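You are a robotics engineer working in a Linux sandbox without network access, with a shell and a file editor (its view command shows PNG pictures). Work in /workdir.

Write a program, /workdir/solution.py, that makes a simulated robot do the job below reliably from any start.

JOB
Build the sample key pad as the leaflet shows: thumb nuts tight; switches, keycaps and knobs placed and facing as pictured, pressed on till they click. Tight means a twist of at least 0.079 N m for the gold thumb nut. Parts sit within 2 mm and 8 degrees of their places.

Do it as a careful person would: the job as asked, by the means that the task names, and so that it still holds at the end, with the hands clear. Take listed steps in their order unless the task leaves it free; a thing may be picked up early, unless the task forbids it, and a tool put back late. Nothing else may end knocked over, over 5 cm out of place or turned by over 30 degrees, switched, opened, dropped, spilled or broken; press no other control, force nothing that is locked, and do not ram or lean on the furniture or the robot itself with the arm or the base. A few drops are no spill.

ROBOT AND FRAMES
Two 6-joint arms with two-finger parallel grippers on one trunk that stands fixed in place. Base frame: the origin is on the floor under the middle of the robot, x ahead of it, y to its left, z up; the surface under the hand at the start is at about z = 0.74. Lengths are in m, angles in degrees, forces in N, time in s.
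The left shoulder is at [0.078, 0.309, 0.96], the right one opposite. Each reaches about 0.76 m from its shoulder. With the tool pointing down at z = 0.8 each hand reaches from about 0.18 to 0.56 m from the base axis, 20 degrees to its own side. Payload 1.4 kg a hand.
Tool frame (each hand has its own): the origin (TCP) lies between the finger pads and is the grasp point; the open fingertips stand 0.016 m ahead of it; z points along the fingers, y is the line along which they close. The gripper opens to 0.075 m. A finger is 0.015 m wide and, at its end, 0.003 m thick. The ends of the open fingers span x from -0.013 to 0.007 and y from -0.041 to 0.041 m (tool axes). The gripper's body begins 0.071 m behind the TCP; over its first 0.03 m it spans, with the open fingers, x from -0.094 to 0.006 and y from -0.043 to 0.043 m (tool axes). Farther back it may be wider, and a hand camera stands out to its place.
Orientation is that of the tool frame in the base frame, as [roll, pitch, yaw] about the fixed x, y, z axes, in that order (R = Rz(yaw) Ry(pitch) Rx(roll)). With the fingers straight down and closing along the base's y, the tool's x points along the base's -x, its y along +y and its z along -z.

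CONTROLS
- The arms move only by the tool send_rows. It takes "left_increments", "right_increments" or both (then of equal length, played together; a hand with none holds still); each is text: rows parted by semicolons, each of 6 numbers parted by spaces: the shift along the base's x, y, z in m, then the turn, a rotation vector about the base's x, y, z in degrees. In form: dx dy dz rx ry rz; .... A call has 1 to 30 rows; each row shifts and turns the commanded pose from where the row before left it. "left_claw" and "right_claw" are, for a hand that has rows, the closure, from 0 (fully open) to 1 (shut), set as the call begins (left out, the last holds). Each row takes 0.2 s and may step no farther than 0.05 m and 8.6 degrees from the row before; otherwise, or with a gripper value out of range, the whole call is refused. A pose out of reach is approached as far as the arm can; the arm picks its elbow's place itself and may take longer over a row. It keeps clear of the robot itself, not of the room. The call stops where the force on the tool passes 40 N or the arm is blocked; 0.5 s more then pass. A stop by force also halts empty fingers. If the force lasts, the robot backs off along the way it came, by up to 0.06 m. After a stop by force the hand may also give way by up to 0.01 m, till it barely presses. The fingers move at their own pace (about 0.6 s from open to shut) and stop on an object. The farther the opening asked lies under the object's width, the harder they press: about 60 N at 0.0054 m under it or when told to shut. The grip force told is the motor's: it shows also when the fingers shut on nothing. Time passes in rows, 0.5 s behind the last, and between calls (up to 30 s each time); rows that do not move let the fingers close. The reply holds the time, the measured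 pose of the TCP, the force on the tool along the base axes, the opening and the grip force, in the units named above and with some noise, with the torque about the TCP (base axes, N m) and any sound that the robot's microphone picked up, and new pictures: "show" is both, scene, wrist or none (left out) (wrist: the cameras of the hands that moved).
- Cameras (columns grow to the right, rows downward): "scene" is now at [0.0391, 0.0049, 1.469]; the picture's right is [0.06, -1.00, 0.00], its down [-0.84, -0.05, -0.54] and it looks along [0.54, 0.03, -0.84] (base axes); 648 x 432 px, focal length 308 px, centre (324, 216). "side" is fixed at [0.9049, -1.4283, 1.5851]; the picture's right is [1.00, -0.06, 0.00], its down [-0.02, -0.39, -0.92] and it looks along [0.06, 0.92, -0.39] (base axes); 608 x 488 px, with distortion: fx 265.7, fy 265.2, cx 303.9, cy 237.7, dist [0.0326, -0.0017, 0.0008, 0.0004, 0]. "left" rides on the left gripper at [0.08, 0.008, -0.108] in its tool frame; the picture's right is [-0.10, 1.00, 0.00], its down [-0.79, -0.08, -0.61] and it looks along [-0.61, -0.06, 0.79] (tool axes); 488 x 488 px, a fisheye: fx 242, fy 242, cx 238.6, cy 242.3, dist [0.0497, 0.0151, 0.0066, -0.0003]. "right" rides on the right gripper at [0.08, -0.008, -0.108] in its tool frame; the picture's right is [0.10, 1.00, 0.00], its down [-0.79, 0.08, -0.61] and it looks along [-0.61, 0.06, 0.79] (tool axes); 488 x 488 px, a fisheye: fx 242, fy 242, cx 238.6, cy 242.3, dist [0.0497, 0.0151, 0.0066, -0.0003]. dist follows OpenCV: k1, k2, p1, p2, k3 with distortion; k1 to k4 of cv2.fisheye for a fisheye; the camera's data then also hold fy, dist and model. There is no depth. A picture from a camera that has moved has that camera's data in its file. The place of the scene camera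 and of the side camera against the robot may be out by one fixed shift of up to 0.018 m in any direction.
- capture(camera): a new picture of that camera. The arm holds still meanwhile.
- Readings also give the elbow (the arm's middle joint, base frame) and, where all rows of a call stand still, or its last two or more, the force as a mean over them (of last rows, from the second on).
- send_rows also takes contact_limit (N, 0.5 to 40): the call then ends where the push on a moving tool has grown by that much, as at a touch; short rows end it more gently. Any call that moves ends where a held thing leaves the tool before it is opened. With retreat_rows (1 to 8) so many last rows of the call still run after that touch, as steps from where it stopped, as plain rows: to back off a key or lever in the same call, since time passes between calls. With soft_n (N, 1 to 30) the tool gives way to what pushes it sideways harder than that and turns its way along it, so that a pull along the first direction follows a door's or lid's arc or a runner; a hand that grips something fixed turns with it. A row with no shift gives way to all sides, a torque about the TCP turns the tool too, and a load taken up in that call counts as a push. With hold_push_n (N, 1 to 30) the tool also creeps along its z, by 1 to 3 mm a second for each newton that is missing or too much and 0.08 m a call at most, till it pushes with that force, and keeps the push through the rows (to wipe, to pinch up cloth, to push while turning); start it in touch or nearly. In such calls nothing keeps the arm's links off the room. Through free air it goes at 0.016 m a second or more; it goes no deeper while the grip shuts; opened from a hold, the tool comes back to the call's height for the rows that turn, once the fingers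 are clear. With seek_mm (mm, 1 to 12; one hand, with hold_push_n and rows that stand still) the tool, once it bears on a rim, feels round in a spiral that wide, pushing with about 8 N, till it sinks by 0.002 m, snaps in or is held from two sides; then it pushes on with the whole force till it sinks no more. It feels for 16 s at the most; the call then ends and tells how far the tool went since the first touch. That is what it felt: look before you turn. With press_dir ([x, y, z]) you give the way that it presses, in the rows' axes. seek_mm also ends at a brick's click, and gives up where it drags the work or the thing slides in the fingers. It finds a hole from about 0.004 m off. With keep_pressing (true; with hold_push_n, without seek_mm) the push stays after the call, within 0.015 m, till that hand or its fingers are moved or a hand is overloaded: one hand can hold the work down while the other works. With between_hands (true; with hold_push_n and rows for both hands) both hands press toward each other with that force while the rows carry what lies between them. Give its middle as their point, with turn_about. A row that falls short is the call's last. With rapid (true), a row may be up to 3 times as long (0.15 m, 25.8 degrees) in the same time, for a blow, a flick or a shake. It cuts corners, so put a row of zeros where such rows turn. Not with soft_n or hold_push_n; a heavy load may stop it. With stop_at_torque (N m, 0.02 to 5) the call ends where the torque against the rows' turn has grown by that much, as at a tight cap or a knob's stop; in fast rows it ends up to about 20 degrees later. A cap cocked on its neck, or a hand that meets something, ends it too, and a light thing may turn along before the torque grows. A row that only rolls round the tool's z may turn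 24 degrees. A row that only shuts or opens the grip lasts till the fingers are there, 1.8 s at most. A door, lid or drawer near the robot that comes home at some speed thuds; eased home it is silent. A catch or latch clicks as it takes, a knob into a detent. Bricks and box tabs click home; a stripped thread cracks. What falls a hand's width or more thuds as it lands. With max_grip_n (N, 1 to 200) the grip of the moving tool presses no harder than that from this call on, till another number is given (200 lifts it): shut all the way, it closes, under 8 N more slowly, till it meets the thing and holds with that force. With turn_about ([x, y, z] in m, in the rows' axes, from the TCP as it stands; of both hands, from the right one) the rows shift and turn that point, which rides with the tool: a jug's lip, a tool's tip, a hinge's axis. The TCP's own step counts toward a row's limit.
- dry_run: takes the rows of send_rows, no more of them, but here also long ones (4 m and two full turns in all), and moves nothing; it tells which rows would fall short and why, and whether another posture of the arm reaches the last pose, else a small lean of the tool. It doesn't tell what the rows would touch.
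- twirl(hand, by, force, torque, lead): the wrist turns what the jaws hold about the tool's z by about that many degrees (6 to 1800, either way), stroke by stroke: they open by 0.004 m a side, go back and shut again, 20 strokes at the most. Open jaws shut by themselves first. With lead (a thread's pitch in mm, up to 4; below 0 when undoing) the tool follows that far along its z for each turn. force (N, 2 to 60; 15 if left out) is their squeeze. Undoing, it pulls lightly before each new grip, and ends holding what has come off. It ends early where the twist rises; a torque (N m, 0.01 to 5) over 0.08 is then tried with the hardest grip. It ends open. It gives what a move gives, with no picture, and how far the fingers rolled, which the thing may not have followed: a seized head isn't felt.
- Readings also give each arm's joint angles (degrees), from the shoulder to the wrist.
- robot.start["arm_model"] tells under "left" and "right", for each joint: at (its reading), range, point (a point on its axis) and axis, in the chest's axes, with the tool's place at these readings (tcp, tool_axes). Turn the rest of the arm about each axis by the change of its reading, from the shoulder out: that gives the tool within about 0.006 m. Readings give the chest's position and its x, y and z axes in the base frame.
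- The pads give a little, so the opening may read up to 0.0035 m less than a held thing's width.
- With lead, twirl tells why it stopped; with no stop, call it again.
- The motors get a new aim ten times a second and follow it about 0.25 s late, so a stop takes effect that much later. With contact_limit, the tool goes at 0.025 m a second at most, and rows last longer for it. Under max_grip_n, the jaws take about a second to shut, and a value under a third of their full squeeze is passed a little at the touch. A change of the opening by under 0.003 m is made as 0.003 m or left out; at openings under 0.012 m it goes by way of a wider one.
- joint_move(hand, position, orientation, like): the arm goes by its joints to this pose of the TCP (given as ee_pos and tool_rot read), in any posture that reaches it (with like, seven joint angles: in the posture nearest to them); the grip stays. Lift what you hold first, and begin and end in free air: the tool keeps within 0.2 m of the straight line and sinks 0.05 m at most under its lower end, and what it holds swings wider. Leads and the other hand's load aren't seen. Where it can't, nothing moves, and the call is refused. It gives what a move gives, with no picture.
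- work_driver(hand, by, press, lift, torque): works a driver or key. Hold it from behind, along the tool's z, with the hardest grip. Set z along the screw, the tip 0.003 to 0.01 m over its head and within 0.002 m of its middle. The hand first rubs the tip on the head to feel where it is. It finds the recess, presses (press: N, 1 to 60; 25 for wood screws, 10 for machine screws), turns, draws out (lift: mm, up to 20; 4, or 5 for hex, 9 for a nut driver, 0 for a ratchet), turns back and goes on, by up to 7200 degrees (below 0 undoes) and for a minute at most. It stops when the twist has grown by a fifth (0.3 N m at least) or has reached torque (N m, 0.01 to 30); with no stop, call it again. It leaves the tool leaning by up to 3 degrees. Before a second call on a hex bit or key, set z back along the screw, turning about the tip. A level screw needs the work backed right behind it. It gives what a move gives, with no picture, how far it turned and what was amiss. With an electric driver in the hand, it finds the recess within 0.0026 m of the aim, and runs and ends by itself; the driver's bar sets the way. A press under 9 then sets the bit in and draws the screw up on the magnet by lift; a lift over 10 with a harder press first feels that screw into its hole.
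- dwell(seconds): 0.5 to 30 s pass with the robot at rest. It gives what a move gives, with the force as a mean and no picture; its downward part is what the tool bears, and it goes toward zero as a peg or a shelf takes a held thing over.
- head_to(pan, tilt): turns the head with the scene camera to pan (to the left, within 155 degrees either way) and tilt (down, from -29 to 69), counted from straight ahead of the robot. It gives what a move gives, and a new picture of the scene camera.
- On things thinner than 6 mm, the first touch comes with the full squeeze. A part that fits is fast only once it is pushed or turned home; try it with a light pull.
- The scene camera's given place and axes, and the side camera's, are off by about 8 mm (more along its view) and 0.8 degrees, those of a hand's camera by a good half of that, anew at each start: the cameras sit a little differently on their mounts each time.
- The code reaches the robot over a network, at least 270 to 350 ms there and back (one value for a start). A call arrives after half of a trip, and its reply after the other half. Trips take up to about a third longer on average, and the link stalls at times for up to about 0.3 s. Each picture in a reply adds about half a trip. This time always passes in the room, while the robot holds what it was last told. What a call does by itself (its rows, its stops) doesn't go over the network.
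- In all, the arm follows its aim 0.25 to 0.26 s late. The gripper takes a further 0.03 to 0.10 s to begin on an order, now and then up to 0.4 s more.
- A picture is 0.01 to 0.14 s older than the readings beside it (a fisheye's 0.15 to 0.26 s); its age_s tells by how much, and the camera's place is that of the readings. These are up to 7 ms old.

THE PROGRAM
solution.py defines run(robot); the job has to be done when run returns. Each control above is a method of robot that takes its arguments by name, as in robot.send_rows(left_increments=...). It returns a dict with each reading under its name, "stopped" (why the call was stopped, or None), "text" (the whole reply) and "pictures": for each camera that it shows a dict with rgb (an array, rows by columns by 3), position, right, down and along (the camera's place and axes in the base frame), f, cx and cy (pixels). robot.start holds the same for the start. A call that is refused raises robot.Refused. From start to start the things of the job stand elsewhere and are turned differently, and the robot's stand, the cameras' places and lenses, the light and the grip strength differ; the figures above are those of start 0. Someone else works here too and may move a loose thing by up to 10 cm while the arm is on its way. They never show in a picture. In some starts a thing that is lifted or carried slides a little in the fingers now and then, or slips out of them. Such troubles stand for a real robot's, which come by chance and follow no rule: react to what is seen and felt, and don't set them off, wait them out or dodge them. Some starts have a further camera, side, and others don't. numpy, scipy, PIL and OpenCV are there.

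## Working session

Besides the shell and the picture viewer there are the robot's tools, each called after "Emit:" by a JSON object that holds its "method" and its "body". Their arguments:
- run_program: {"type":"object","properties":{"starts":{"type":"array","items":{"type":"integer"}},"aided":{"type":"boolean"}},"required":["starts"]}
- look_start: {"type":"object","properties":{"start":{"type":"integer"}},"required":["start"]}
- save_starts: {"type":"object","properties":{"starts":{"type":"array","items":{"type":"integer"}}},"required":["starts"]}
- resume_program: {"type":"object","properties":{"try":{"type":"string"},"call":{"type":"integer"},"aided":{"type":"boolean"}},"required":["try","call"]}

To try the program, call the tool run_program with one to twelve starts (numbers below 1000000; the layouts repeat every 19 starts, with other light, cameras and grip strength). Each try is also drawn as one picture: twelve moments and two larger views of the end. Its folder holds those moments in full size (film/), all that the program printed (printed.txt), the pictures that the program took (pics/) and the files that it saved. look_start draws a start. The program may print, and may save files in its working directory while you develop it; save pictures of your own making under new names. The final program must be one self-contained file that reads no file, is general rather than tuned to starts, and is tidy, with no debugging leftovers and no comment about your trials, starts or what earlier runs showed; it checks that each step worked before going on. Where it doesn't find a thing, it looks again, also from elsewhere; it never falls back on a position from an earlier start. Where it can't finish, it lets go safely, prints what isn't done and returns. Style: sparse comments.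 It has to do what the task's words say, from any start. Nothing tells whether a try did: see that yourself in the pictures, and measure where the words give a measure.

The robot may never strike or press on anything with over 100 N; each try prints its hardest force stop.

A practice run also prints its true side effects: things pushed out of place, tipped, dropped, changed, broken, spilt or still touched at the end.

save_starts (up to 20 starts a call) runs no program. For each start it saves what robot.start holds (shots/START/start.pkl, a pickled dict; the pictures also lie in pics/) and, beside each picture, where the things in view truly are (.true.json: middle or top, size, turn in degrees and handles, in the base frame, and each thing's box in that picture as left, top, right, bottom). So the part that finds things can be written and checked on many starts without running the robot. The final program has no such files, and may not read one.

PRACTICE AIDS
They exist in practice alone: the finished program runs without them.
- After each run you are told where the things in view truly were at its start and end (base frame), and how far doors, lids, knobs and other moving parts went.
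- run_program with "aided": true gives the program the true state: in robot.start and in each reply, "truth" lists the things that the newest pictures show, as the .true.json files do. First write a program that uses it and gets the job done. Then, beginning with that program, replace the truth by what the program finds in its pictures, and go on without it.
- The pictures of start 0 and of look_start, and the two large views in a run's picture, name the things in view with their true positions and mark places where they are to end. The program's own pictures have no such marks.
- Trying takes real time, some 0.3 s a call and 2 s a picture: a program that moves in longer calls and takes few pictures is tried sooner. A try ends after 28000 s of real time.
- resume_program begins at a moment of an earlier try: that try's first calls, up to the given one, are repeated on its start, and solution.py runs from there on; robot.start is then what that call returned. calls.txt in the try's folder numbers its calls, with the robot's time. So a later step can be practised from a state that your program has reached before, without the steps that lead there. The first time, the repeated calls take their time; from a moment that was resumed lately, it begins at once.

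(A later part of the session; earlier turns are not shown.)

Emit:
{"method": "run_program", "body": {"starts": [252,253,254,255,256,257,258,259,260,261,262,263]}}

```text
start 252: the program ran to its end; ended at 1342 s after 627 calls; force stops 0; side effects: none; picture: runs/062_start252/film.png
truly, at the start (base frame, m): key pad base middle [0.549, -0.017, 0.755], turned -175.0 degrees; key pad board middle [0.347, -0.017, 0.75], turned -46.0 degrees; switch plate middle [0.493, 0.251, 0.758], turned -72.0 degrees; gold thumb nut middle [0.49, -0.09, 0.747], turned -151.0 degrees; plain silver knob middle [0.559, -0.346, 0.748], turned -26.0 degrees; gold thumb nut middle [0.541, -0.139, 0.747], turned 42.0 degrees; plain silver knob middle [0.614, -0.135, 0.748], turned -61.0 degrees; brown key switch middle [0.486, -0.277, 0.748], turned -167.0 degrees; blue key switch middle [0.518, 0.043, 0.748], turned 142.0 degrees; yellow key switch middle [0.598, -0.254, 0.748], turned 108.0 degrees; white back keycap middle [0.475, -0.329, 0.745], turned 124.0 degrees; green play keycap middle [0.291, -0.061, 0.745], turned 151.0 degrees; orange pause keycap middle [0.52, -0.217, 0.745], turned -102.0 degrees; grey skip keycap middle [0.561, -0.177, 0.745], turned 135.0 degrees; battery cover middle [0.445, -0.715, 0.82], turned -90.0 degrees; red thumb nut middle [0.445, -0.772, 0.842], turned -90.0 degrees
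truly, at the end (base frame, m): key pad base middle [0.332, -0.005, 0.755], turned 98.0 degrees; key pad board middle [0.332, -0.006, 0.766], turned 98.0 degrees; switch plate middle [0.332, -0.005, 0.76], turned 98.0 degrees; gold thumb nut middle [0.344, -0.089, 0.77], turned -44.0 degrees; plain silver knob middle [0.324, 0.05, 0.773], turned -6.0 degrees; gold thumb nut middle [0.32, 0.079, 0.77], turned -111.0 degrees; plain silver knob middle [0.328, 0.022, 0.773], turned 51.0 degrees; red key switch middle [0.34, -0.063, 0.766], turned 8.0 degrees; brown key switch middle [0.337, -0.044, 0.766], turned -82.0 degrees; blue key switch middle [0.334, -0.025, 0.766], turned -173.0 degrees; yellow key switch middle [0.332, -0.006, 0.766], turned 8.0 degrees; white back keycap middle [0.34, -0.063, 0.775], turned 97.0 degrees; green play keycap middle [0.337, -0.044, 0.775], turned 97.0 degrees; orange pause keycap middle [0.334, -0.025, 0.775], turned -82.0 degrees; grey skip keycap middle [0.332, -0.006, 0.775], turned 97.0 degrees; battery cover middle [0.445, -0.715, 0.82], turned -90.0 degrees
Trouble: the yellow switch does not go in

start 253: the program ran to its end; ended at 1406 s after 663 calls; force stops 0; side effects: none; picture: runs/062_start253/film.png
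truly, at the start (base frame, m): key pad base middle [0.341, 0.095, 0.755], turned -76.0 degrees; key pad board middle [0.365, 0.278, 0.753], turned -179.0 degrees; switch plate middle [0.518, 0.269, 0.758], turned -89.0 degrees; gold thumb nut middle [0.446, 0.113, 0.747], turned -104.0 degrees; plain silver knob middle [0.502, -0.121, 0.748], turned 87.0 degrees; gold thumb nut middle [0.6, 0.013, 0.747], turned -134.0 degrees; plain silver knob middle [0.342, -0.146, 0.748], turned -100.0 degrees; red key switch middle [0.534, -0.164, 0.748], turned -14.0 degrees; brown key switch middle [0.533, 0.125, 0.748], turned -152.0 degrees; blue key switch middle [0.506, -0.026, 0.748], turned -50.0 degrees; yellow key switch middle [0.389, -0.026, 0.748], turned 92.0 degrees; white back keycap middle [0.562, 0.014, 0.745], turned -8.0 degrees; green play keycap middle [0.443, -0.056, 0.745], turned 171.0 degrees; orange pause keycap middle [0.56, -0.325, 0.745], turned -114.0 degrees; grey skip keycap middle [0.429, 0.071, 0.745], turned -54.0 degrees; battery cover middle [0.445, -0.715, 0.82], turned -90.0 degrees
truly, at the end (base frame, m): key pad base middle [0.32, 0.0, 0.755], turned -89.0 degrees; key pad board middle [0.319, 0.0, 0.766], turned -90.0 degrees; switch plate middle [0.32, 0.001, 0.76], turned -90.0 degrees; gold thumb nut middle [0.319, 0.085, 0.77], turned -78.0 degrees; plain silver knob middle [0.32, -0.056, 0.773], turned 173.0 degrees; gold thumb nut middle [0.32, -0.085, 0.77], turned -7.0 degrees; plain silver knob middle [0.32, -0.028, 0.773], turned -17.0 degrees; yellow key switch middle [0.32, 0.002, 0.766], turned 90.0 degrees; white back keycap middle [0.319, 0.059, 0.775], turned -90.0 degrees; green play keycap middle [0.319, 0.04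, 0.775], turned -90.0 degrees; orange pause keycap middle [0.319, 0.021, 0.775], turned -89.0 degrees; grey skip keycap middle [0.32, 0.002, 0.775], turned -90.0 degrees; corroded grey battery middle [0.56, -0.51, 0.766], turned -90.0 degrees; battery cover middle [0.445, -0.715, 0.82], turned -90.0 degrees; red thumb nut middle [0.445, -0.772, 0.842], turned -90.0 degrees; small backup supply middle [0.445, -0.745, 0.791], turned -90.0 degrees
Trouble: no hand can get at the board
Trouble: the gold nut does not go in

start 254: the program ran to its end; ended at 2661 s after 1513 calls; force stops 0; side effects: none; picture: runs/062_start254/film.png
truly, at the start (base frame, m): key pad base middle [0.524, 0.117, 0.755], turned -2.0 degrees; key pad board middle [0.339, 0.186, 0.75], turned 95.0 degrees; switch plate middle [0.524, 0.264, 0.758], turned -93.0 degrees; gold thumb nut middle [0.649, -0.028, 0.747], turned 103.0 degrees; plain silver knob middle [0.444, -0.034, 0.748], turned 36.0 degrees; gold thumb nut middle [0.581, -0.228, 0.747], turned -99.0 degrees; plain silver knob middle [0.532, -0.161, 0.748], turned 17.0 degrees; red key switch middle [0.275, 0.034, 0.748], turned -54.0 degrees; brown key switch middle [0.619, 0.057, 0.748], turned -172.0 degrees; blue key switch middle [0.657, -0.253, 0.748], turned 60.0 degrees; yellow key switch middle [0.701, -0.274, 0.748], turned -60.0 degrees; white back keycap middle [0.402, 0.007, 0.745], turned 97.0 degrees; green play keycap middle [0.371, -0.135, 0.745], turned 79.0 degrees; orange pause keycap middle [0.564, 0.014, 0.745], turned 9.0 degrees; grey skip keycap middle [0.546, -0.257, 0.745], turned -66.0 degrees; battery cover middle [0.445, -0.715, 0.82], turned -90.0 degrees
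truly, at the end (base frame, m): key pad base middle [0.324, -0.021, 0.755], turned -92.0 degrees; key pad board middle [0.323, -0.02, 0.766], turned -92.0 degrees; switch plate middle [0.324, -0.02, 0.76], turned -92.0 degrees; gold thumb nut middle [0.327, 0.064, 0.77], turned -63.0 degrees; plain silver knob middle [0.322, -0.048, 0.773], turned 81.0 degrees; gold thumb nut middle [0.32, -0.106, 0.77], turned -109.0 degrees; plain silver knob middle [0.321, -0.076, 0.773], turned 3.0 degrees; red key switch middle [0.326, 0.038, 0.766], turned -3.0 degrees; blue key switch middle [0.325, 0.0, 0.766], turned 88.0 degrees; yellow key switch middle [0.324, -0.019, 0.766], turned -92.0 degrees; white back keycap middle [0.326, 0.038, 0.775], turned -93.0 degrees; green play keycap middle [0.325, 0.019, 0.775], turned -93.0 degrees; orange pause keycap middle [0.325, 0.0, 0.775], turned -93.0 degrees; grey skip keycap middle [0.324, -0.019, 0.775], turned -92.0 degrees; battery cover middle [0.445, -0.715, 0.82], turned -90.0 degrees; corroded grey battery middle [0.56, -0.51, 0.766], turned -90.0 degrees
Trouble: the plate does not go over the studs
Trouble: cannot get hold of the gold nut
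Trouble: cannot get hold of the gold nut
Trouble: cannot get hold of the gold nut
Trouble: cannot get hold of the gold nut
Trouble: the gold nut does not go in

start 255: the program ran to its end; ended at 1296 s after 580 calls; force stops 0; side effects: none; picture: runs/062_start255/film.png
truly, at the start (base frame, m): key pad base middle [0.435, 0.22, 0.755], turned 152.0 degrees; key pad board middle [0.413, 0.471, 0.76], turned 90.0 degrees; switch plate middle [0.522, 0.455, 0.758], turned -106.0 degrees; gold thumb nut middle [0.314, 0.15, 0.747], turned -112.0 degrees; plain silver knob middle [0.591, 0.312, 0.748], turned 174.0 degrees; gold thumb nut middle [0.344, -0.067, 0.747], turned 173.0 degrees; plain silver knob middle [0.622, 0.093, 0.748], turned 5.0 degrees; brown key switch middle [0.428, 0.328, 0.748], turned 112.0 degrees; blue key switch middle [0.561, -0.135, 0.748], turned -147.0 degrees; yellow key switch middle [0.384, -0.055, 0.747], turned -89.0 degrees; white back keycap middle [0.475, -0.104, 0.745], turned -24.0 degrees; green play keycap middle [0.359, 0.055, 0.745], turned 114.0 degrees; orange pause keycap middle [0.484, 0.066, 0.745], turned -14.0 degrees; grey skip keycap middle [0.578, 0.253, 0.745], turned -161.0 degrees; corroded grey battery middle [0.56, -0.31, 0.766], turned -90.0 degrees
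truly, at the end (base frame, m): key pad base middle [0.332, -0.003, 0.755], turned 89.0 degrees; key pad board middle [0.332, -0.003, 0.766], turned 89.0 degrees; switch plate middle [0.332, -0.003, 0.76], turned 89.0 degrees; gold thumb nut middle [0.333, 0.082, 0.77], turned -65.0 degrees; plain silver knob middle [0.333, 0.053, 0.773], turned -24.0 degrees; gold thumb nut middle [0.33, -0.088, 0.77], turned -139.0 degrees; plain silver knob middle [0.333, 0.025, 0.773], turned -88.0 degrees; red key switch middle [0.331, -0.061, 0.766], turned -2.0 degrees; blue key switch middle [0.332, -0.023, 0.766], turned 179.0 degrees; white back keycap middle [0.331, -0.061, 0.775], turned 88.0 degrees; green play keycap middle [0.331, -0.042, 0.775], turned 88.0 degrees; orange pause keycap middle [0.332, -0.023, 0.775], turned -91.0 degrees; grey skip keycap middle [0.332, -0.004, 0.775], turned 88.0 degrees; battery cover middle [0.445, -0.515, 0.82], turned -90.0 degrees; red thumb nut middle [0.445, -0.572, 0.842], turned -90.0 degrees; small backup supply middle [0.445, -0.545, 0.791], turned -90.0 degrees

start 256: the program ran to its end; ended at 1310 s after 592 calls; force stops 0; side effects: none; picture: runs/062_start256/film.png
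truly, at the start (base frame, m): key pad base middle [0.53, 0.085, 0.755], turned -90.0 degrees; key pad board middle [0.372, 0.176, 0.75], turned -179.0 degrees; switch plate middle [0.568, 0.312, 0.758], turned -89.0 degrees; gold thumb nut middle [0.447, 0.075, 0.747], turned 5.0 degrees; plain silver knob middle [0.428, 0.129, 0.748], turned 152.0 degrees; gold thumb nut middle [0.391, -0.043, 0.747], turned 144.0 degrees; plain silver knob middle [0.559, -0.075, 0.748], turned 78.0 degrees; red key switch middle [0.453, 0.034, 0.748], turned 174.0 degrees; brown key switch middle [0.386, 0.019, 0.748], turned -71.0 degrees; blue key switch middle [0.6, -0.045, 0.748], turned -117.0 degrees; yellow key switch middle [0.42, -0.083, 0.748], turned -109.0 degrees; white back keycap middle [0.603, -0.266, 0.745], turned -99.0 degrees; green play keycap middle [0.54, -0.169, 0.745], turned 146.0 degrees; orange pause keycap middle [0.593, 0.005, 0.745], turned -105.0 degrees; grey skip keycap middle [0.347, 0.094, 0.745], turned -108.0 degrees
truly, at the end (base frame, m): key pad base middle [0.341, -0.029, 0.755], turned -95.0 degrees; key pad board middle [0.34, -0.029, 0.766], turned -96.0 degrees; switch plate middle [0.341, -0.028, 0.76], turned -95.0 degrees; gold thumb nut middle [0.349, 0.056, 0.77], turned 32.0 degrees; plain silver knob middle [0.338, -0.057, 0.773], turned 43.0 degrees; gold thumb nut middle [0.333, -0.113, 0.77], turned -76.0 degrees; plain silver knob middle [0.335, -0.085, 0.773], turned -113.0 degrees; yellow key switch middle [0.341, -0.027, 0.766], turned -5.0 degrees; white back keycap middle [0.347, 0.03, 0.775], turned -95.0 degrees; green play keycap middle [0.345, 0.011, 0.775], turned -95.0 degrees; orange pause keycap middle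 [0.343, -0.008, 0.775], turned 84.0 degrees; grey skip keycap middle [0.341, -0.027, 0.775], turned -95.0 degrees; battery cover middle [0.495, -0.665, 0.82], turned -90.0 degrees; red thumb nut middle [0.495, -0.722, 0.842], turned -90.0 degrees; corroded grey battery middle [0.61, -0.46, 0.766], turned -90.0 degrees; small backup supply middle [0.495, -0.695, 0.791], turned -90.0 degrees
Trouble: no hand can get at the plate
Trouble: the left arm was stopped on its way

start 257: the program ran to its end; ended at 1244 s after 565 calls; force stops 0; side effects: none; picture: runs/062_start257/film.png
truly, at the start (base frame, m): key pad base middle [0.562, 0.149, 0.755], turned 52.0 degrees; key pad board middle [0.389, 0.433, 0.753], turned 103.0 degrees; switch plate middle [0.501, 0.375, 0.754], turned -97.0 degrees; gold thumb nut middle [0.312, 0.065, 0.747], turned 51.0 degrees; plain silver knob middle [0.429, 0.125, 0.748], turned 80.0 degrees; gold thumb nut middle [0.443, 0.219, 0.747], turned 11.0 degrees; plain silver knob middle [0.501, -0.102, 0.748], turned 78.0 degrees; red key switch middle [0.625, -0.009, 0.748], turned -154.0 degrees; brown key switch middle [0.496, -0.171, 0.748], turned -72.0 degrees; blue key switch middle [0.59, -0.008, 0.748], turned -82.0 degrees; yellow key switch middle [0.429, 0.17, 0.748], turned 53.0 degrees; white back keycap middle [0.56, 0.027, 0.745], turned -98.0 degrees; green play keycap middle [0.308, -0.062, 0.745], turned -168.0 degrees; orange pause keycap middle [0.448, -0.217, 0.745], turned -64.0 degrees; grey skip keycap middle [0.517, -0.018, 0.745], turned 70.0 degrees; corroded grey battery middle [0.56, -0.41, 0.766], turned -90.0 degrees
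truly, at the end (base frame, m): key pad base middle [0.367, -0.003, 0.755], turned 89.0 degrees; key pad board middle [0.367, -0.004, 0.766], turned 90.0 degrees; switch plate middle [0.367, -0.003, 0.76], turned 90.0 degrees; gold thumb nut middle [0.366, -0.088, 0.77], turned -136.0 degrees; plain silver knob middle [0.367, 0.024, 0.773], turned -16.0 degrees; gold thumb nut middle [0.368, 0.082, 0.77], turned 55.0 degrees; plain silver knob middle [0.367, 0.052, 0.773], turned 162.0 degrees; red key switch middle [0.367, -0.061, 0.766], turned 180.0 degrees; white back keycap middle [0.367, -0.061, 0.775], turned 90.0 degrees; green play keycap middle [0.367, -0.042, 0.775], turned 90.0 degrees; orange pause keycap middle [0.367, -0.023, 0.775], turned 89.0 degrees; grey skip keycap middle [0.367, -0.004, 0.775], turned 89.0 degrees; battery cover middle [0.445, -0.615, 0.82], turned -90.0 degrees; red thumb nut middle [0.445, -0.672, 0.842], turned -90.0 degrees; corroded grey battery middle [0.56, -0.41, 0.766], turned -90.0 degrees; small backup supply middle [0.445, -0.645, 0.791], turned -90.0 degrees
Trouble: the left arm was stopped on its way

start 258: the program ran to its end; ended at 1147 s after 533 calls; force stops 0; side effects: none; picture: runs/062_start258/film.png
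truly, at the start (base frame, m): key pad base middle [0.306, 0.174, 0.755], turned -176.0 degrees; key pad board middle [0.396, 0.355, 0.76], turned -112.0 degrees; switch plate middle [0.537, 0.369, 0.758], turned -91.0 degrees; gold thumb nut middle [0.302, -0.089, 0.747], turned 66.0 degrees; plain silver knob middle [0.513, -0.019, 0.748], turned -9.0 degrees; gold thumb nut middle [0.295, -0.135, 0.747], turned -83.0 degrees; plain silver knob middle [0.345, -0.211, 0.748], turned 91.0 degrees; red key switch middle [0.6, 0.066, 0.748], turned -107.0 degrees; brown key switch middle [0.358, -0.049, 0.748], turned 164.0 degrees; blue key switch middle [0.602, 0.182, 0.748], turned 6.0 degrees; yellow key switch middle [0.46, 0.168, 0.748], turned -172.0 degrees; white back keycap middle [0.548, -0.192, 0.745], turned 156.0 degrees; green play keycap middle [0.489, 0.094, 0.745], turned 152.0 degrees; orange pause keycap middle [0.567, -0.1, 0.745], turned 5.0 degrees; grey skip keycap middle [0.418, 0.082, 0.745], turned -176.0 degrees
truly, at the end (base frame, m): key pad base middle [0.337, 0.01, 0.755], turned 94.0 degrees; key pad board middle [0.337, 0.01, 0.766], turned 93.0 degrees; switch plate middle [0.337, 0.01, 0.76], turned 93.0 degrees; gold thumb nut middle [0.342, -0.075, 0.77], turned -153.0 degrees; plain silver knob middle [0.335, 0.038, 0.773], turned -50.0 degrees; gold thumb nut middle [0.332, 0.095, 0.77], turned -70.0 degrees; plain silver knob middle [0.334, 0.066, 0.773], turned -168.0 degrees; red key switch middle [0.34, -0.048, 0.766], turned -178.0 degrees; blue key switch middle [0.338, -0.01, 0.766], turned -177.0 degrees; yellow key switch middle [0.337, 0.009, 0.766], turned 93.0 degrees; white back keycap middle [0.34, -0.048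, 0.775], turned 93.0 degrees; green play keycap middle [0.339, -0.029, 0.775], turned 94.0 degrees; orange pause keycap middle [0.338, -0.01, 0.775], turned 92.0 degrees; grey skip keycap middle [0.337, 0.009, 0.775], turned 93.0 degrees; battery cover middle [0.445, -0.615, 0.82], turned -90.0 degrees; red thumb nut middle [0.445, -0.672, 0.842], turned -90.0 degrees
Trouble: the left arm cannot reach there
Trouble: the left arm cannot reach there

start 259: the program ran to its end; ended at 1153 s after 501 calls; force stops 0; side effects: none; picture: runs/062_start259/film.png
truly, at the start (base frame, m): key pad base middle [0.378, 0.059, 0.755], turned 46.0 degrees; key pad board middle [0.389, 0.292, 0.752], turned -90.0 degrees; switch plate middle [0.503, 0.262, 0.755], turned -97.0 degrees; gold thumb nut middle [0.596, 0.16, 0.747], turned 173.0 degrees; plain silver knob middle [0.517, -0.237, 0.748], turned -66.0 degrees; gold thumb nut middle [0.618, -0.241, 0.747], turned -166.0 degrees; plain silver knob middle [0.479, -0.06, 0.748], turned 107.0 degrees; red key switch middle [0.538, 0.057, 0.748], turned 9.0 degrees; brown key switch middle [0.664, -0.22, 0.748], turned -95.0 degrees; blue key switch middle [0.348, -0.247, 0.748], turned -175.0 degrees; yellow key switch middle [0.571, -0.312, 0.748], turned -121.0 degrees; white back keycap middle [0.288, -0.12, 0.745], turned -137.0 degrees; green play keycap middle [0.599, -0.204, 0.745], turned -100.0 degrees; orange pause keycap middle [0.367, -0.105, 0.745], turned 165.0 degrees; grey skip keycap middle [0.274, -0.259, 0.745], turned 127.0 degrees; battery cover middle [0.445, -0.715, 0.82], turned -90.0 degrees
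truly, at the end (base frame, m): key pad base middle [0.314, 0.0, 0.755], turned -95.0 degrees; key pad board middle [0.314, 0.001, 0.766], turned -95.0 degrees; switch plate middle [0.314, 0.001, 0.76], turned -95.0 degrees; gold thumb nut middle [0.322, 0.085, 0.77], turned -10.0 degrees; plain silver knob middle [0.309, -0.055, 0.773], turned -78.0 degrees; gold thumb nut middle [0.307, -0.084, 0.77], turned -107.0 degrees; plain silver knob middle [0.311, -0.027, 0.773], turned 69.0 degrees; red key switch middle [0.319, 0.059, 0.766], turned -96.0 degrees; brown key switch middle [0.317, 0.04, 0.766], turned 174.0 degrees; blue key switch middle [0.315, 0.021, 0.766], turned -95.0 degrees; yellow key switch middle [0.314, 0.002, 0.766], turned 175.0 degrees; white back keycap middle [0.319, 0.059, 0.775], turned -97.0 degrees; green play keycap middle [0.317, 0.04, 0.775], turned -95.0 degrees; orange pause keycap middle [0.315, 0.021, 0.775], turned -95.0 degrees; grey skip keycap middle [0.314, 0.002, 0.775], turned -95.0 degrees; battery cover middle [0.445, -0.715, 0.82], turned -90.0 degrees

start 260: the program ran to its end; ended at 1145 s after 534 calls; force stops 0; side effects: none; picture: runs/062_start260/film.png
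truly, at the start (base frame, m): key pad base middle [0.397, 0.143, 0.755], turned -177.0 degrees; key pad board middle [0.407, 0.389, 0.753], turned -139.0 degrees; switch plate middle [0.53, 0.31, 0.758], turned -90.0 degrees; gold thumb nut middle [0.486, -0.049, 0.747], turned 120.0 degrees; plain silver knob middle [0.461, -0.258, 0.748], turned 8.0 degrees; gold thumb nut middle [0.534, 0.095, 0.747], turned -128.0 degrees; plain silver knob middle [0.604, 0.001, 0.748], turned -37.0 degrees; red key switch middle [0.625, 0.096, 0.748], turned 57.0 degrees; brown key switch middle [0.478, 0.074, 0.748], turned 77.0 degrees; blue key switch middle [0.394, -0.272, 0.748], turned -165.0 degrees; yellow key switch middle [0.506, -0.151, 0.748], turned -128.0 degrees; white back keycap middle [0.56, -0.233, 0.745], turned -123.0 degrees; green play keycap middle [0.495, -0.099, 0.745], turned -50.0 degrees; orange pause keycap middle [0.559, -0.094, 0.745], turned 8.0 degrees; grey skip keycap middle [0.627, -0.151, 0.745], turned -61.0 degrees
truly, at the end (base frame, m): key pad base middle [0.309, 0.009, 0.755], turned 91.0 degrees; key pad board middle [0.308, 0.01, 0.766], turned 91.0 degrees; switch plate middle [0.309, 0.009, 0.76], turned 91.0 degrees; gold thumb nut middle [0.31, -0.076, 0.77], turned 119.0 degrees; plain silver knob middle [0.307, 0.066, 0.773], turned 105.0 degrees; gold thumb nut middle [0.307, 0.094, 0.77], turned 174.0 degrees; plain silver knob middle [0.308, 0.038, 0.773], turned -8.0 degrees; red key switch middle [0.309, -0.049, 0.766], turned -90.0 degrees; brown key switch middle [0.309, -0.03, 0.766], turned 90.0 degrees; yellow key switch middle [0.309, 0.008, 0.766], turned 1.0 degrees; white back keycap middle [0.309, -0.049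, 0.775], turned 91.0 degrees; green play keycap middle [0.309, -0.03, 0.775], turned 90.0 degrees; orange pause keycap middle [0.309, -0.011, 0.775], turned 91.0 degrees; grey skip keycap middle [0.309, 0.008, 0.775], turned 92.0 degrees; battery cover middle [0.445, -0.665, 0.82], turned -90.0 degrees; corroded grey battery middle [0.56, -0.46, 0.766], turned -90.0 degrees

start 261: the program ran to its end; ended at 2968 s after 1296 calls; force stops 0; side effects: none; picture: runs/062_start261/film.png
truly, at the start (base frame, m): key pad base middle [0.593, 0.207, 0.755], turned 99.0 degrees; key pad board middle [0.336, 0.285, 0.75], turned 92.0 degrees; switch plate middle [0.49, 0.439, 0.746], turned -89.0 degrees; gold thumb nut middle [0.531, 0.178, 0.747], turned 84.0 degrees; plain silver knob middle [0.573, -0.057, 0.748], turned -16.0 degrees; gold thumb nut middle [0.515, -0.076, 0.747], turned -107.0 degrees; plain silver knob middle [0.495, 0.276, 0.748], turned 179.0 degrees; red key switch middle [0.585, 0.058, 0.748], turned -159.0 degrees; brown key switch middle [0.379, -0.014, 0.748], turned -79.0 degrees; blue key switch middle [0.306, 0.161, 0.748], turned 7.0 degrees; yellow key switch middle [0.424, 0.295, 0.748], turned -22.0 degrees; white back keycap middle [0.429, 0.203, 0.745], turned -143.0 degrees; green play keycap middle [0.3, -0.001, 0.745], turned 118.0 degrees; orange pause keycap middle [0.504, 0.312, 0.745], turned 86.0 degrees; grey skip keycap middle [0.5, 0.075, 0.745], turned -160.0 degrees; battery cover middle [0.445, -0.515, 0.82], turned -90.0 degrees
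truly, at the end (base frame, m): key pad base middle [0.316, -0.005, 0.755], turned -91.0 degrees; key pad board middle [0.315, -0.005, 0.766], turned -91.0 degrees; switch plate middle [0.316, -0.005, 0.76], turned -92.0 degrees; gold thumb nut middle [0.314, -0.09, 0.77], turned 53.0 degrees; plain silver knob middle [0.573, -0.057, 0.748], turned -16.0 degrees; gold thumb nut middle [0.318, 0.08, 0.77], turned 96.0 degrees; plain silver knob middle [0.495, 0.276, 0.748], turned 179.0 degrees; red key switch middle [0.585, 0.058, 0.748], turned -159.0 degrees; brown key switch middle [0.379, -0.014, 0.748], turned -79.0 degrees; blue key switch middle [0.306, 0.161, 0.748], turned 7.0 degrees; yellow key switch middle [0.424, 0.295, 0.748], turned -22.0 degrees; white back keycap middle [0.429, 0.203, 0.745], turned -143.0 degrees; green play keycap middle [0.467, -0.004, 0.745], turned 116.0 degrees; orange pause keycap middle [0.504, 0.312, 0.745], turned 86.0 degrees; grey skip keycap middle [0.5, 0.075, 0.745], turned -160.0 degrees; battery cover middle [0.445, -0.515, 0.82], turned -90.0 degrees
Trouble: cannot find the base
Trouble: cannot find the base
Trouble: cannot find the base
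Trouble: something is in the way of the green cap
Trouble: something is in the way of the base
Trouble: something is in the way of the base
Trouble: cannot find the red switch
Trouble: cannot find the red switch
Trouble: cannot find the red switch
Trouble: cannot find the red switch
Trouble: cannot find the red switch
Trouble: cannot find the red switch
Trouble: cannot find the red switch
Trouble: cannot find the red switch
Not done: red switch, brown switch, blue switch, yellow switch, white cap, green cap, orange cap, grey cap, silver knob, silver knob

start 262: the program ran to its end; ended at 1356 s after 637 calls; force stops 0; side effects: none; picture: runs/062_start262/film.png
truly, at the start (base frame, m): key pad base middle [0.48, 0.035, 0.755], turned -90.0 degrees; key pad board middle [0.353, 0.051, 0.75], turned -86.0 degrees; switch plate middle [0.498, 0.27, 0.753], turned -89.0 degrees; gold thumb nut middle [0.604, 0.081, 0.747], turned 94.0 degrees; plain silver knob middle [0.548, -0.137, 0.748], turned -4.0 degrees; gold thumb nut middle [0.253, -0.211, 0.747], turned 141.0 degrees; plain silver knob middle [0.5, -0.226, 0.748], turned -9.0 degrees; red key switch middle [0.567, -0.352, 0.748], turned 100.0 degrees; brown key switch middle [0.294, 0.057, 0.748], turned 110.0 degrees; blue key switch middle [0.466, -0.159, 0.748], turned -19.0 degrees; yellow key switch middle [0.597, -0.228, 0.748], turned -96.0 degrees; white back keycap middle [0.586, 0.036, 0.745], turned -116.0 degrees; green play keycap middle [0.428, -0.029, 0.745], turned 22.0 degrees; orange pause keycap middle [0.419, 0.09, 0.745], turned 137.0 degrees; grey skip keycap middle [0.629, -0.005, 0.745], turned -140.0 degrees; battery cover middle [0.445, -0.715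, 0.82], turned -90.0 degrees
truly, at the end (base frame, m): key pad base middle [0.334, 0.002, 0.755], turned -100.0 degrees; key pad board middle [0.334, 0.002, 0.766], turned -100.0 degrees; switch plate middle [0.334, 0.003, 0.76], turned -100.0 degrees; gold thumb nut middle [0.349, 0.086, 0.77], turned 147.0 degrees; plain silver knob middle [0.329, -0.025, 0.773], turned -29.0 degrees; gold thumb nut middle [0.32, -0.081, 0.77], turned -94.0 degrees; plain silver knob middle [0.324, -0.053, 0.773], turned 73.0 degrees; red key switch middle [0.345, 0.06, 0.766], turned -101.0 degrees; brown key switch middle [0.341, 0.041, 0.766], turned 80.0 degrees; blue key switch middle [0.338, 0.023, 0.766], turned 79.0 degrees; yellow key switch middle [0.334, 0.004, 0.766], turned 79.0 degrees; white back keycap middle [0.345, 0.06, 0.775], turned -101.0 degrees; green play keycap middle [0.341, 0.041, 0.775], turned -99.0 degrees; orange pause keycap middle [0.338, 0.023, 0.775], turned 80.0 degrees; grey skip keycap middle [0.334, 0.004, 0.775], turned -100.0 degrees; corroded grey battery middle [0.56, -0.51, 0.766], turned -90.0 degrees

start 263: the program ran to its end; ended at 1219 s after 572 calls; force stops 0; side effects: none; picture: runs/062_start263/film.png
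truly, at the start (base frame, m): key pad base middle [0.318, 0.028, 0.755], turned -74.0 degrees; key pad board middle [0.381, 0.377, 0.76], turned 36.0 degrees; switch plate middle [0.53, 0.36, 0.758], turned -90.0 degrees; gold thumb nut middle [0.539, 0.147, 0.747], turned 29.0 degrees; plain silver knob middle [0.439, 0.085, 0.748], turned -115.0 degrees; gold thumb nut middle [0.466, 0.163, 0.747], turned -123.0 degrees; plain silver knob middle [0.533, 0.188, 0.748], turned 27.0 degrees; red key switch middle [0.48, 0.037, 0.748], turned 175.0 degrees; brown key switch middle [0.561, -0.092, 0.748], turned -39.0 degrees; blue key switch middle [0.506, -0.167, 0.748], turned -148.0 degrees; yellow key switch middle [0.334, 0.231, 0.748], turned -109.0 degrees; white back keycap middle [0.71, -0.06, 0.745], turned 137.0 degrees; green play keycap middle [0.582, -0.004, 0.745], turned -47.0 degrees; orange pause keycap middle [0.606, 0.169, 0.745], turned 100.0 degrees; grey skip keycap middle [0.436, -0.211, 0.745], turned -133.0 degrees; corroded grey battery middle [0.56, -0.41, 0.766], turned -90.0 degrees
truly, at the end (base frame, m): key pad base middle [0.324, 0.002, 0.755], turned -90.0 degrees; key pad board middle [0.324, 0.003, 0.766], turned -91.0 degrees; switch plate middle [0.324, 0.003, 0.76], turned -91.0 degrees; gold thumb nut middle [0.323, -0.083, 0.77], turned -24.0 degrees; plain silver knob middle [0.323, -0.025, 0.773], turned -143.0 degrees; gold thumb nut middle [0.325, 0.087, 0.77], turned -85.0 degrees; plain silver knob middle [0.323, -0.053, 0.773], turned -53.0 degrees; yellow key switch middle [0.324, 0.004, 0.766], turned 89.0 degrees; white back keycap middle [0.325, 0.061, 0.775], turned -92.0 degrees; green play keycap middle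 [0.324, 0.042, 0.775], turned -91.0 degrees; orange pause keycap middle [0.324, 0.023, 0.775], turned -91.0 degrees; grey skip keycap middle [0.324, 0.004, 0.775], turned -91.0 degrees; battery cover middle [0.445, -0.615, 0.82], turned -90.0 degrees; red thumb nut middle [0.445, -0.672, 0.842], turned -90.0 degrees; small backup supply middle [0.445, -0.645, 0.791], turned -90.0 degrees; corroded grey battery middle [0.56, -0.41, 0.766], turned -90.0 degrees
Trouble: the left arm was stopped on its way
Trouble: the left arm was stopped on its way
```

```bash
cd /workdir; ls runs/062_start261 runs/062_start254; ls runs/062_start261/pics | wc -l; ls runs/062_start261/pics | head -60 | tr '\n' ' '; cat src/g_bench.py
```

```text
runs/062_start254:
calls.txt
film
film.png
pics
printed.txt
solution.py

runs/062_start261:
calls.txt
film
film.png
pics
printed.txt
solution.py
1478
000_left.json 000_left.png 000_right.json 000_right.png 000_scene.json 000_scene.png 000_side.json 000_side.png 003_left.json 003_left.png 004_left.json 004_left.png 007_left.json 007_left.png 008_left.json 008_left.png 010_left.json 010_left.png 011_left.json 011_left.png 014_left.json 014_left.png 015_left.json 015_left.png 017_left.json 017_left.png 018_left.json 018_left.png 021_left.json 021_left.png 022_left.json 022_left.png 025_left.json 025_left.png 026_left.json 026_left.png 029_left.json 029_left.png 030_left.json 030_left.png 032_left.json 032_left.png 033_left.json 033_left.png 037_left.json 037_left.png 038_left.json 038_left.png 041_left.json 041_left.png 042_left.json 042_left.png 044_left.json 044_left.png 045_left.json 045_left.png 048_left.json 048_left.png 049_left.json 049_left.png 

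# ---------------------------------------------------------------- finding things

SURVEY = [(.40, .32, .91, 0, 0, 0), (.52, .38, .91, 0, 15, 0), (.56, .22, .91, -10, 25, 0),
          (.50, .04, .90, -80, 0, 20), (.36, -.02, .89, -80, 0, 0), (.38, .12, .89, -10, 0, -10)]
GOOD = .62


def hand_points(width):
    """Points on the fingers, on the gripper's body and on its camera, in the tool frame."""
    rings = ((16, -5.3, 2.7), (8, -11.4, 4.2), (0, -17.4, 5.6), (-11, -25.6, 7.6), (-20, -29, 11),
             (-30, -32.7, 14.8), (-40, -45, 18.4), (-50, -58, 22))
    fingers = [(x, side * (width / MM / 2 + out), z) for z, far, thick in rings
               for x in np.linspace(far, 6.5, 5 if z > -35 else 7) for out in (0, thick) for side in (-1, 1)]
    body = list(product(range(-94, 10, 17), range(-45, 46, 15), [-71]))
    return np.array(fingers + body + list(product((45, 65, 85), (-25, 0, 25), (-95, -125)))) * MM


class Bench:
    """What is known of the bench, and the looking and moving about that tell it."""

    def __init__(self, robot):
        self.arms, self.ready = [Arm(robot, 'left'), Arm(robot, 'right')], []
        self.calibration = Calibration(self.arms)
        self.base, self.board, self.plate = self.long = [Thing(kind) for kind in LENGTHS]
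        self.small = [Thing('cap', c) for c in CAPS] + [Thing('switch', c) for c in SWITCHES] + \
            [Thing(*kind) for kind in (('nut', 'gold'), ('knob', 'silver')) * 2]
        self.tops = np.where(GRID[..., 0] < .18, .13, .08).astype(np.float32)

    def lying_about(self, but=None):
        return [t for t in self.long + self.small if t.T is not None and t is not but]

    def solids(self, view, things):
        return [s for t in things for s in moved(t.shape.solids, inv(view.eye) @ t.T)]

    def heights(self, but=None):
        """How high things stand over each cell: the parts as known, all else as carved out of the pictures."""
        for thing in self.lying_about():
            if not thing.long or abs(thing.T[2, 3] - TABLE) < .004 and tilt_of(thing.T) < 3:
                self.tops[footprint(carry(thing.T, thing.corners), .008 if thing.long else .011)] = 0
        parts = np.zeros_like(self.tops)
        bodies = [carry(t.T, s[2]) for t in self.lying_about(but) for s in t.shape.solids]
        for V in sorted(bodies, key=lambda V: V[:, 2].max()):
            cv2.fillConvexPoly(parts, grid_hull(V), max(V[:, 2].max() - TABLE, .002))
        own = but is not None and but.T is not None and footprint(carry(but.T, but.corners), .004)
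        return np.maximum(parts, np.where(own, np.float32(0), self.tops))

    def travel(self, arm, T, claw=None):
        """Up, across and down to T, no higher than what is on the way calls for. The other arm makes room."""
        self.park(self.arms[arm is self.arms[0]])
        self.cross(arm, T, claw)

    def cross(self, arm, T, claw=None):
        tops = TABLE + cv2.dilate(self.heights(), disc(.01))
        points = hand_points(max(arm.width, claw or 0))
        if arm.held:
            points = np.vstack([points, carry(arm.hold, arm.held.outline)])
        for attempt in range(3):
            now, way = arm.tool(), [T]
            if np.hypot(*(T - now)[:2, 3]) > .015 or np.linalg.norm(offset(now, T)[3:]) > .15:
                for level in TABLE + np.arange(.04, .2, .012):
                    a, b = arm.above(now, level), arm.above(T, level)
                    start = arm.solve(a, arm.q)
                    X = np.array([carry(arm.tool(q), points) for q in arm.path(arm.q if start is None else start, b, .03)])
                    if (X[..., 2] - tops[cells(X)]).min() > .012:
                        break
                way = [S for S, end in ((a, now), (b, T)) if not close(S, end, 2, 1)] + way
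            try:
                return arm.go(*way, step=.04 / (1 + attempt), claw=claw)
            except Stuck:
                if attempt == 2 or not arm.stopped or arm.dropped():
                    raise

    def park(self, arm):
        T = pose([.26, arm.sign * .42, .97], facing(arm.sign * 20))
        if np.linalg.norm((arm.tool() - T)[:3, 3]) > .04:
            self.cross(arm, T)

    def tour(self, arm):
        views = []
        for x, y, z, heading, pitch, roll in SURVEY:
            T = pose([x, y * arm.sign, z], facing(heading * arm.sign, pitch, roll * arm.sign))
            if arm.reaches(T) is not None:
                self.travel(arm, T, None if arm.held else OPEN)
                views.append(arm.steady_snap())
        return views

    def look(self, arm, point, swing=0, lean=0, height=.23):
        """A list with a picture of the point, or none if the arm has no such view of it."""
        T = arm.viewpoint(point, swing, lean, height)
        if T is None:
            return []
        self.travel(arm, T, None if arm.held else OPEN)
        return [arm.steady_snap()]

    def spot_long(self, view, thing):
        """The best fit of a long part anywhere in the picture, or None."""
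        bare = thing is self.base and self.board.seat is None
        kinds = LENGTHS if thing is self.base and not bare else [thing.kind]
        poses = [T for T in Plan(view).long_parts(*kinds) if not bare or label_side(view, T) >= 0]
        for rolls in ([0], [-30, -15, 15, 30])[:2 - (thing is self.base)]:
            fits = [view.locate(thing.shape, T @ pose(R=rx(roll)), spread(4, 5, 3, 4 if len(kinds) == 1 else 10), view.hand)
                    for T in poses for roll in rolls]
            fits = [f for f in fits if f.quality > (GOOD if len(kinds) == 1 else .5)
                    and (not bare or label_side(view, f.T) > 0)]
            if fits:
                return max(fits, key=lambda f: f.quality)
        return None

    def spot_small(self, views, things, least=GOOD, reach=.38, tipped=False, area=None, floor=TABLE):
        """Look for these small parts at the spots of their colours, nearest first."""
        spots, tried, fixed = [], [], []
        for view in views:
            masked = self.solids(view, [t for t in self.long if t.T is not None and floor == TABLE])
            plan = Plan(view, floor - TABLE + 7 * MM, masked)
            spots += [(np.linalg.norm([*xy, floor] - plan.eye[:3, 3]), strength, view, colour, np.r_[xy, floor])
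                      for colour in {t.colour for t in things}
                      for strength, xy in plan.blobs(colour, least < GOOD or floor > TABLE, tipped and colour in SWITCHES)
                      if area is None or area[cells(xy)]]
        if floor > TABLE:
            fixed = [t.seat[:3, 3] for t in self.small if t.seat is not None] + [[x * MM, MARKS * MM, 0] for x in KEYS]
            fixed = list(carry(self.base.T, fixed))
        for far, _, view, colour, point in sorted(spots, key=lambda s: s[0] - .3 * s[1]):
            thing = next((t for t in things if t.colour == colour and t.T is None), None)
            if thing is None or far > reach or sum(c == colour and apart(p, point) < .012 for c, p in tried) > 1:
                continue
            others = fixed + [t.place for t in self.small + things if t.T is not None]
            if any(apart(p, point) < .01 for p in others + thing.decoys) or len(tried) > (12 if tipped else 150):
                continue
            tried.append((colour, point))
            thing.floor = floor
            score, fit = thing.identify(view, point, (0, *TILTS) if tipped else [0])
            T = thing.seen(view, fit)
            if score > least and all(apart(p, carry(T, thing.middle)) > .012 for p in others):
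                thing.rests(T)

    def recalibrate(self, rounds=2, scale=12):
        self.calibration.solve(rounds, scale)
        for thing in self.lying_about():
            thing.T = thing.mark.T

    def calibrate(self, views, gate):
        """Find the long parts in the pictures and fit the arms' errors to them. One off by the gate has been moved."""
        things, seen = [t for t in self.long if t.seat is None], set()
        for view in views:
            for thing in things:
                fit = self.spot_long(view, thing)
                if fit:
                    if thing.T is None or not close(thing.T, view.eye @ fit.T, gate, 15):
                        thing.rests(view.eye @ fit.T)
                    self.calibration.add(view, thing.mark, fit)
                    seen.add((view, thing))
        for scale in (1e4, 300):
            self.recalibrate(2, scale)
        for sigma in (spread(4, 1.5), spread(2, .7)):
            for view, thing in product(views, things):
                if thing.T is not None and (view, thing) not in seen:
                    fit = view.locate(thing.shape, inv(view.eye) @ thing.T, sigma, view.hand)
                    if fit.quality > GOOD and fit.count > 100:
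                        self.calibration.add(view, thing.mark, fit)
                        seen.add((view, thing))
            self.recalibrate(3)

    def survey(self, views):
        """Find the small parts in the pictures, fit the arms' errors to them too, and map what else stands about."""
        seen = set()
        for sigma in (spread(4, .5, 5, 2), spread(2, .3, 4, 1)):
            self.spot_small(views, [t for t in self.small if t.T is None and t.seat is None])
            for view, thing in product(views, self.lying_about()):
                if not thing.long and (view, thing) not in seen and np.linalg.norm(thing.place - view.eye[:3, 3]) < .3:
                    fit = view.locate(thing.shape, inv(view.eye) @ thing.T, sigma, view.hand, 2)
                    if fit.quality > .55 and fit.count > 60:
                        self.calibration.add(view, thing.mark, fit)
                        seen.add((view, thing))
            self.recalibrate(3)
        self.map(views)

    def map(self, views):
        for view in views:
            Plan(view).carve(self.tops, self.solids(view, self.lying_about()))

    def hunt(self, thing, views):
        """Look more closely at the patches of a long part's colour till it is found. Returns the new pictures."""
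        extra, tried = [], []
        patches = [(c, v.arm) for v in views for c in Plan(v).patches(thing.kind) if 250 < len(c) < 3500]
        for patch, arm in sorted(patches, key=lambda p: abs(len(p[0]) - 2100)):
            point = np.r_[patch.mean(0), TABLE]
            if sum(apart(point, p) < .06 for p in tried) < 2 and len(tried) < 8:
                tried.append(point)
                extra += self.look(arm, point, (0, -60)[len(tried) % 2], height=.26)
                if extra and self.spot_long(extra[-1], thing):
                    break
        return extra

    def get_bearings(self, arm):
        """Look over this arm's side of the bench and calibrate the arm on what lies there."""
        views = self.tour(arm)
        arm.find_fingers(views)
        for thing in self.long:
            if thing.T is None and thing.seat is None and not any(self.spot_long(v, thing) for v in views):
                views += self.hunt(thing, views)
        self.calibrate(views, 55)
        looks = [(self.plate, -80, 0), (self.plate, 30, 25), (self.board, 60, 0), (self.board, -50, 20),
                 (self.base, 70, 15), (self.base, 0, -10), (self.base, -70, 0), (self.base, -30, 25)]
        near = [v for thing, swing, lean in looks if thing.T is not None and apart(thing.place, arm.pivots[0]) < .66
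                for v in self.look(arm, thing.place, swing, lean, .19)]
        self.calibrate(near, 30)
        arm.find_fingers(views + near)
        self.survey(views + near)
        self.ready.append(arm)

    def spot(self, views, thing, thorough, area=None, floor=TABLE):
        """Whether a thing that was lost shows in these pictures."""
        self.map(views)
        for view in views:
            fit = thing.long and self.spot_long(view, thing)
            if fit:
                thing.rests(view.eye @ fit.T)
        for least, tipped in product((GOOD, .5)[:1 + thorough], (False, True)):
            if thing.T is None and not thing.long:
                self.spot_small(views, [thing], least, .4, tipped, area, floor)
                if thing.T is not None and not self.second_look(thing):
                    thing.decoys.append(thing.place)
                    thing.T = None
        return thing.T is not None

    def second_look(self, thing):
        """Whether the small part shows at the same place from other sides, as a picture of one would not."""
        arm, point = self.spotter(thing.place), thing.foot
        for swing in (45, -45, 100, -100):
            for view in self.look(arm, point, swing, 0, .21):
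                score, fit = thing.identify(view, point, TILTS if thing.tipped else [0])
                if score > .52 and apart(carry(thing.seen(view, fit), thing.middle), point) < .012:
                    return True
        return False

    def census(self, views, area):
        """Take note of the small parts that show in the area but were not known to lie there."""
        self.map(views)
        loose = [t for t in self.small if t.seat is None]
        strangers = list({t.name: Thing(t.kind, t.colour) for t in loose}.values())
        for tipped in (False, True):
            self.spot_small(views, strangers, .55, tipped=tipped, area=area)
        for new in strangers:
            if new.T is not None:
                alike = [t for t in loose if t.name == new.name]
                min(alike, key=lambda t: 0 if t.T is None else apart(t.place, new.place)).rests(new.T)

    def spotter(self, point):
        return min(self.ready, key=lambda arm: apart(arm.pivots[0], point) - bool(arm.held))

    def search(self, thing, last=None):
        """Find a thing: near where it was last, else anywhere on the bench or on the pad, and again from other sides."""
        thing.T, thing.decoys = None, thing.decoys[-3:]
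        arms = [arm for arm in self.ready if arm.held] or self.ready
        if last is not None:
            arm = self.spotter(last)
            for swing, height in ((0, .22), (70, .26), (-70, .26)):
                if self.spot(self.look(arm, last, swing, 0, height), thing, False):
                    return
        for arm in arms:
            views = self.tour(arm)
            if self.spot(views + (self.hunt(thing, views) if thing.long else []), thing, False):
                return
        if self.plate.seat is not None and self.base.T is not None and not thing.long:
            top = carry(self.base.T, PLATE_TOP * MM * UP)
            views = [v for swing in (60, -60) for v in self.look(self.spotter(top), top, swing, 0, .2)]
            if self.spot(views, thing, True, footprint(carry(self.base.T, self.base.corners), 0), top[2]):
                return
        for arm, x in product(arms, (.3, .47, .64)):
            views = [v for y in (.44, .26, .08) for v in self.look(arm, np.array([x, y * arm.sign, TABLE]), 60 - 200 * y)]
            if self.spot(views, thing, True):
                return
        thing.decoys = []
        raise Stuck('cannot find the ' + thing.name)

    def see(self, view, thing, sigma):
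        """A fit of the thing near where it is believed to be."""
        near = [t for t in self.lying_about(thing) if t.long or apart(t.place, thing.place) < .12]
        if thing.tipped or thing in (self.board, self.plate):
            sigma = np.r_[[sigma[0]] * 3, [sigma[5]] * 3]
        return view.locate(thing.shape, inv(view.eye) @ thing.T, sigma, view.hand + self.solids(view, near))

    def confirm(self, arm, thing):
        """Look at the thing under the hand till a picture bears out the one before. Returns whether it is there."""
        for misses in range(4):
            view = arm.snap()
            fit = self.see(view, thing, spread(4, .4, 3 if thing.long else 6, 1.5))
            score = fit.quality
            if not thing.long:
                score = thing.judge(view, fit)
                for tilts in ([0], TILTS)[:misses]:
                    if score < .55:
                        score, fit = max((score, fit), thing.identify(view, thing.foot, tilts), key=lambda f: f[0])
            if score > .5 - .04 * misses:
                T = thing.seen(view, fit)
                if close(thing.T, T, 4, 6):
                    if not close(thing.mark.T, T, 7, 8):
                        thing.rests(T)
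                    self.calibration.add(view, thing.mark, fit)
                    self.recalibrate(1)
                    thing.T = thing.seen(view, fit)
                    return True
                thing.T = T
        return False
```

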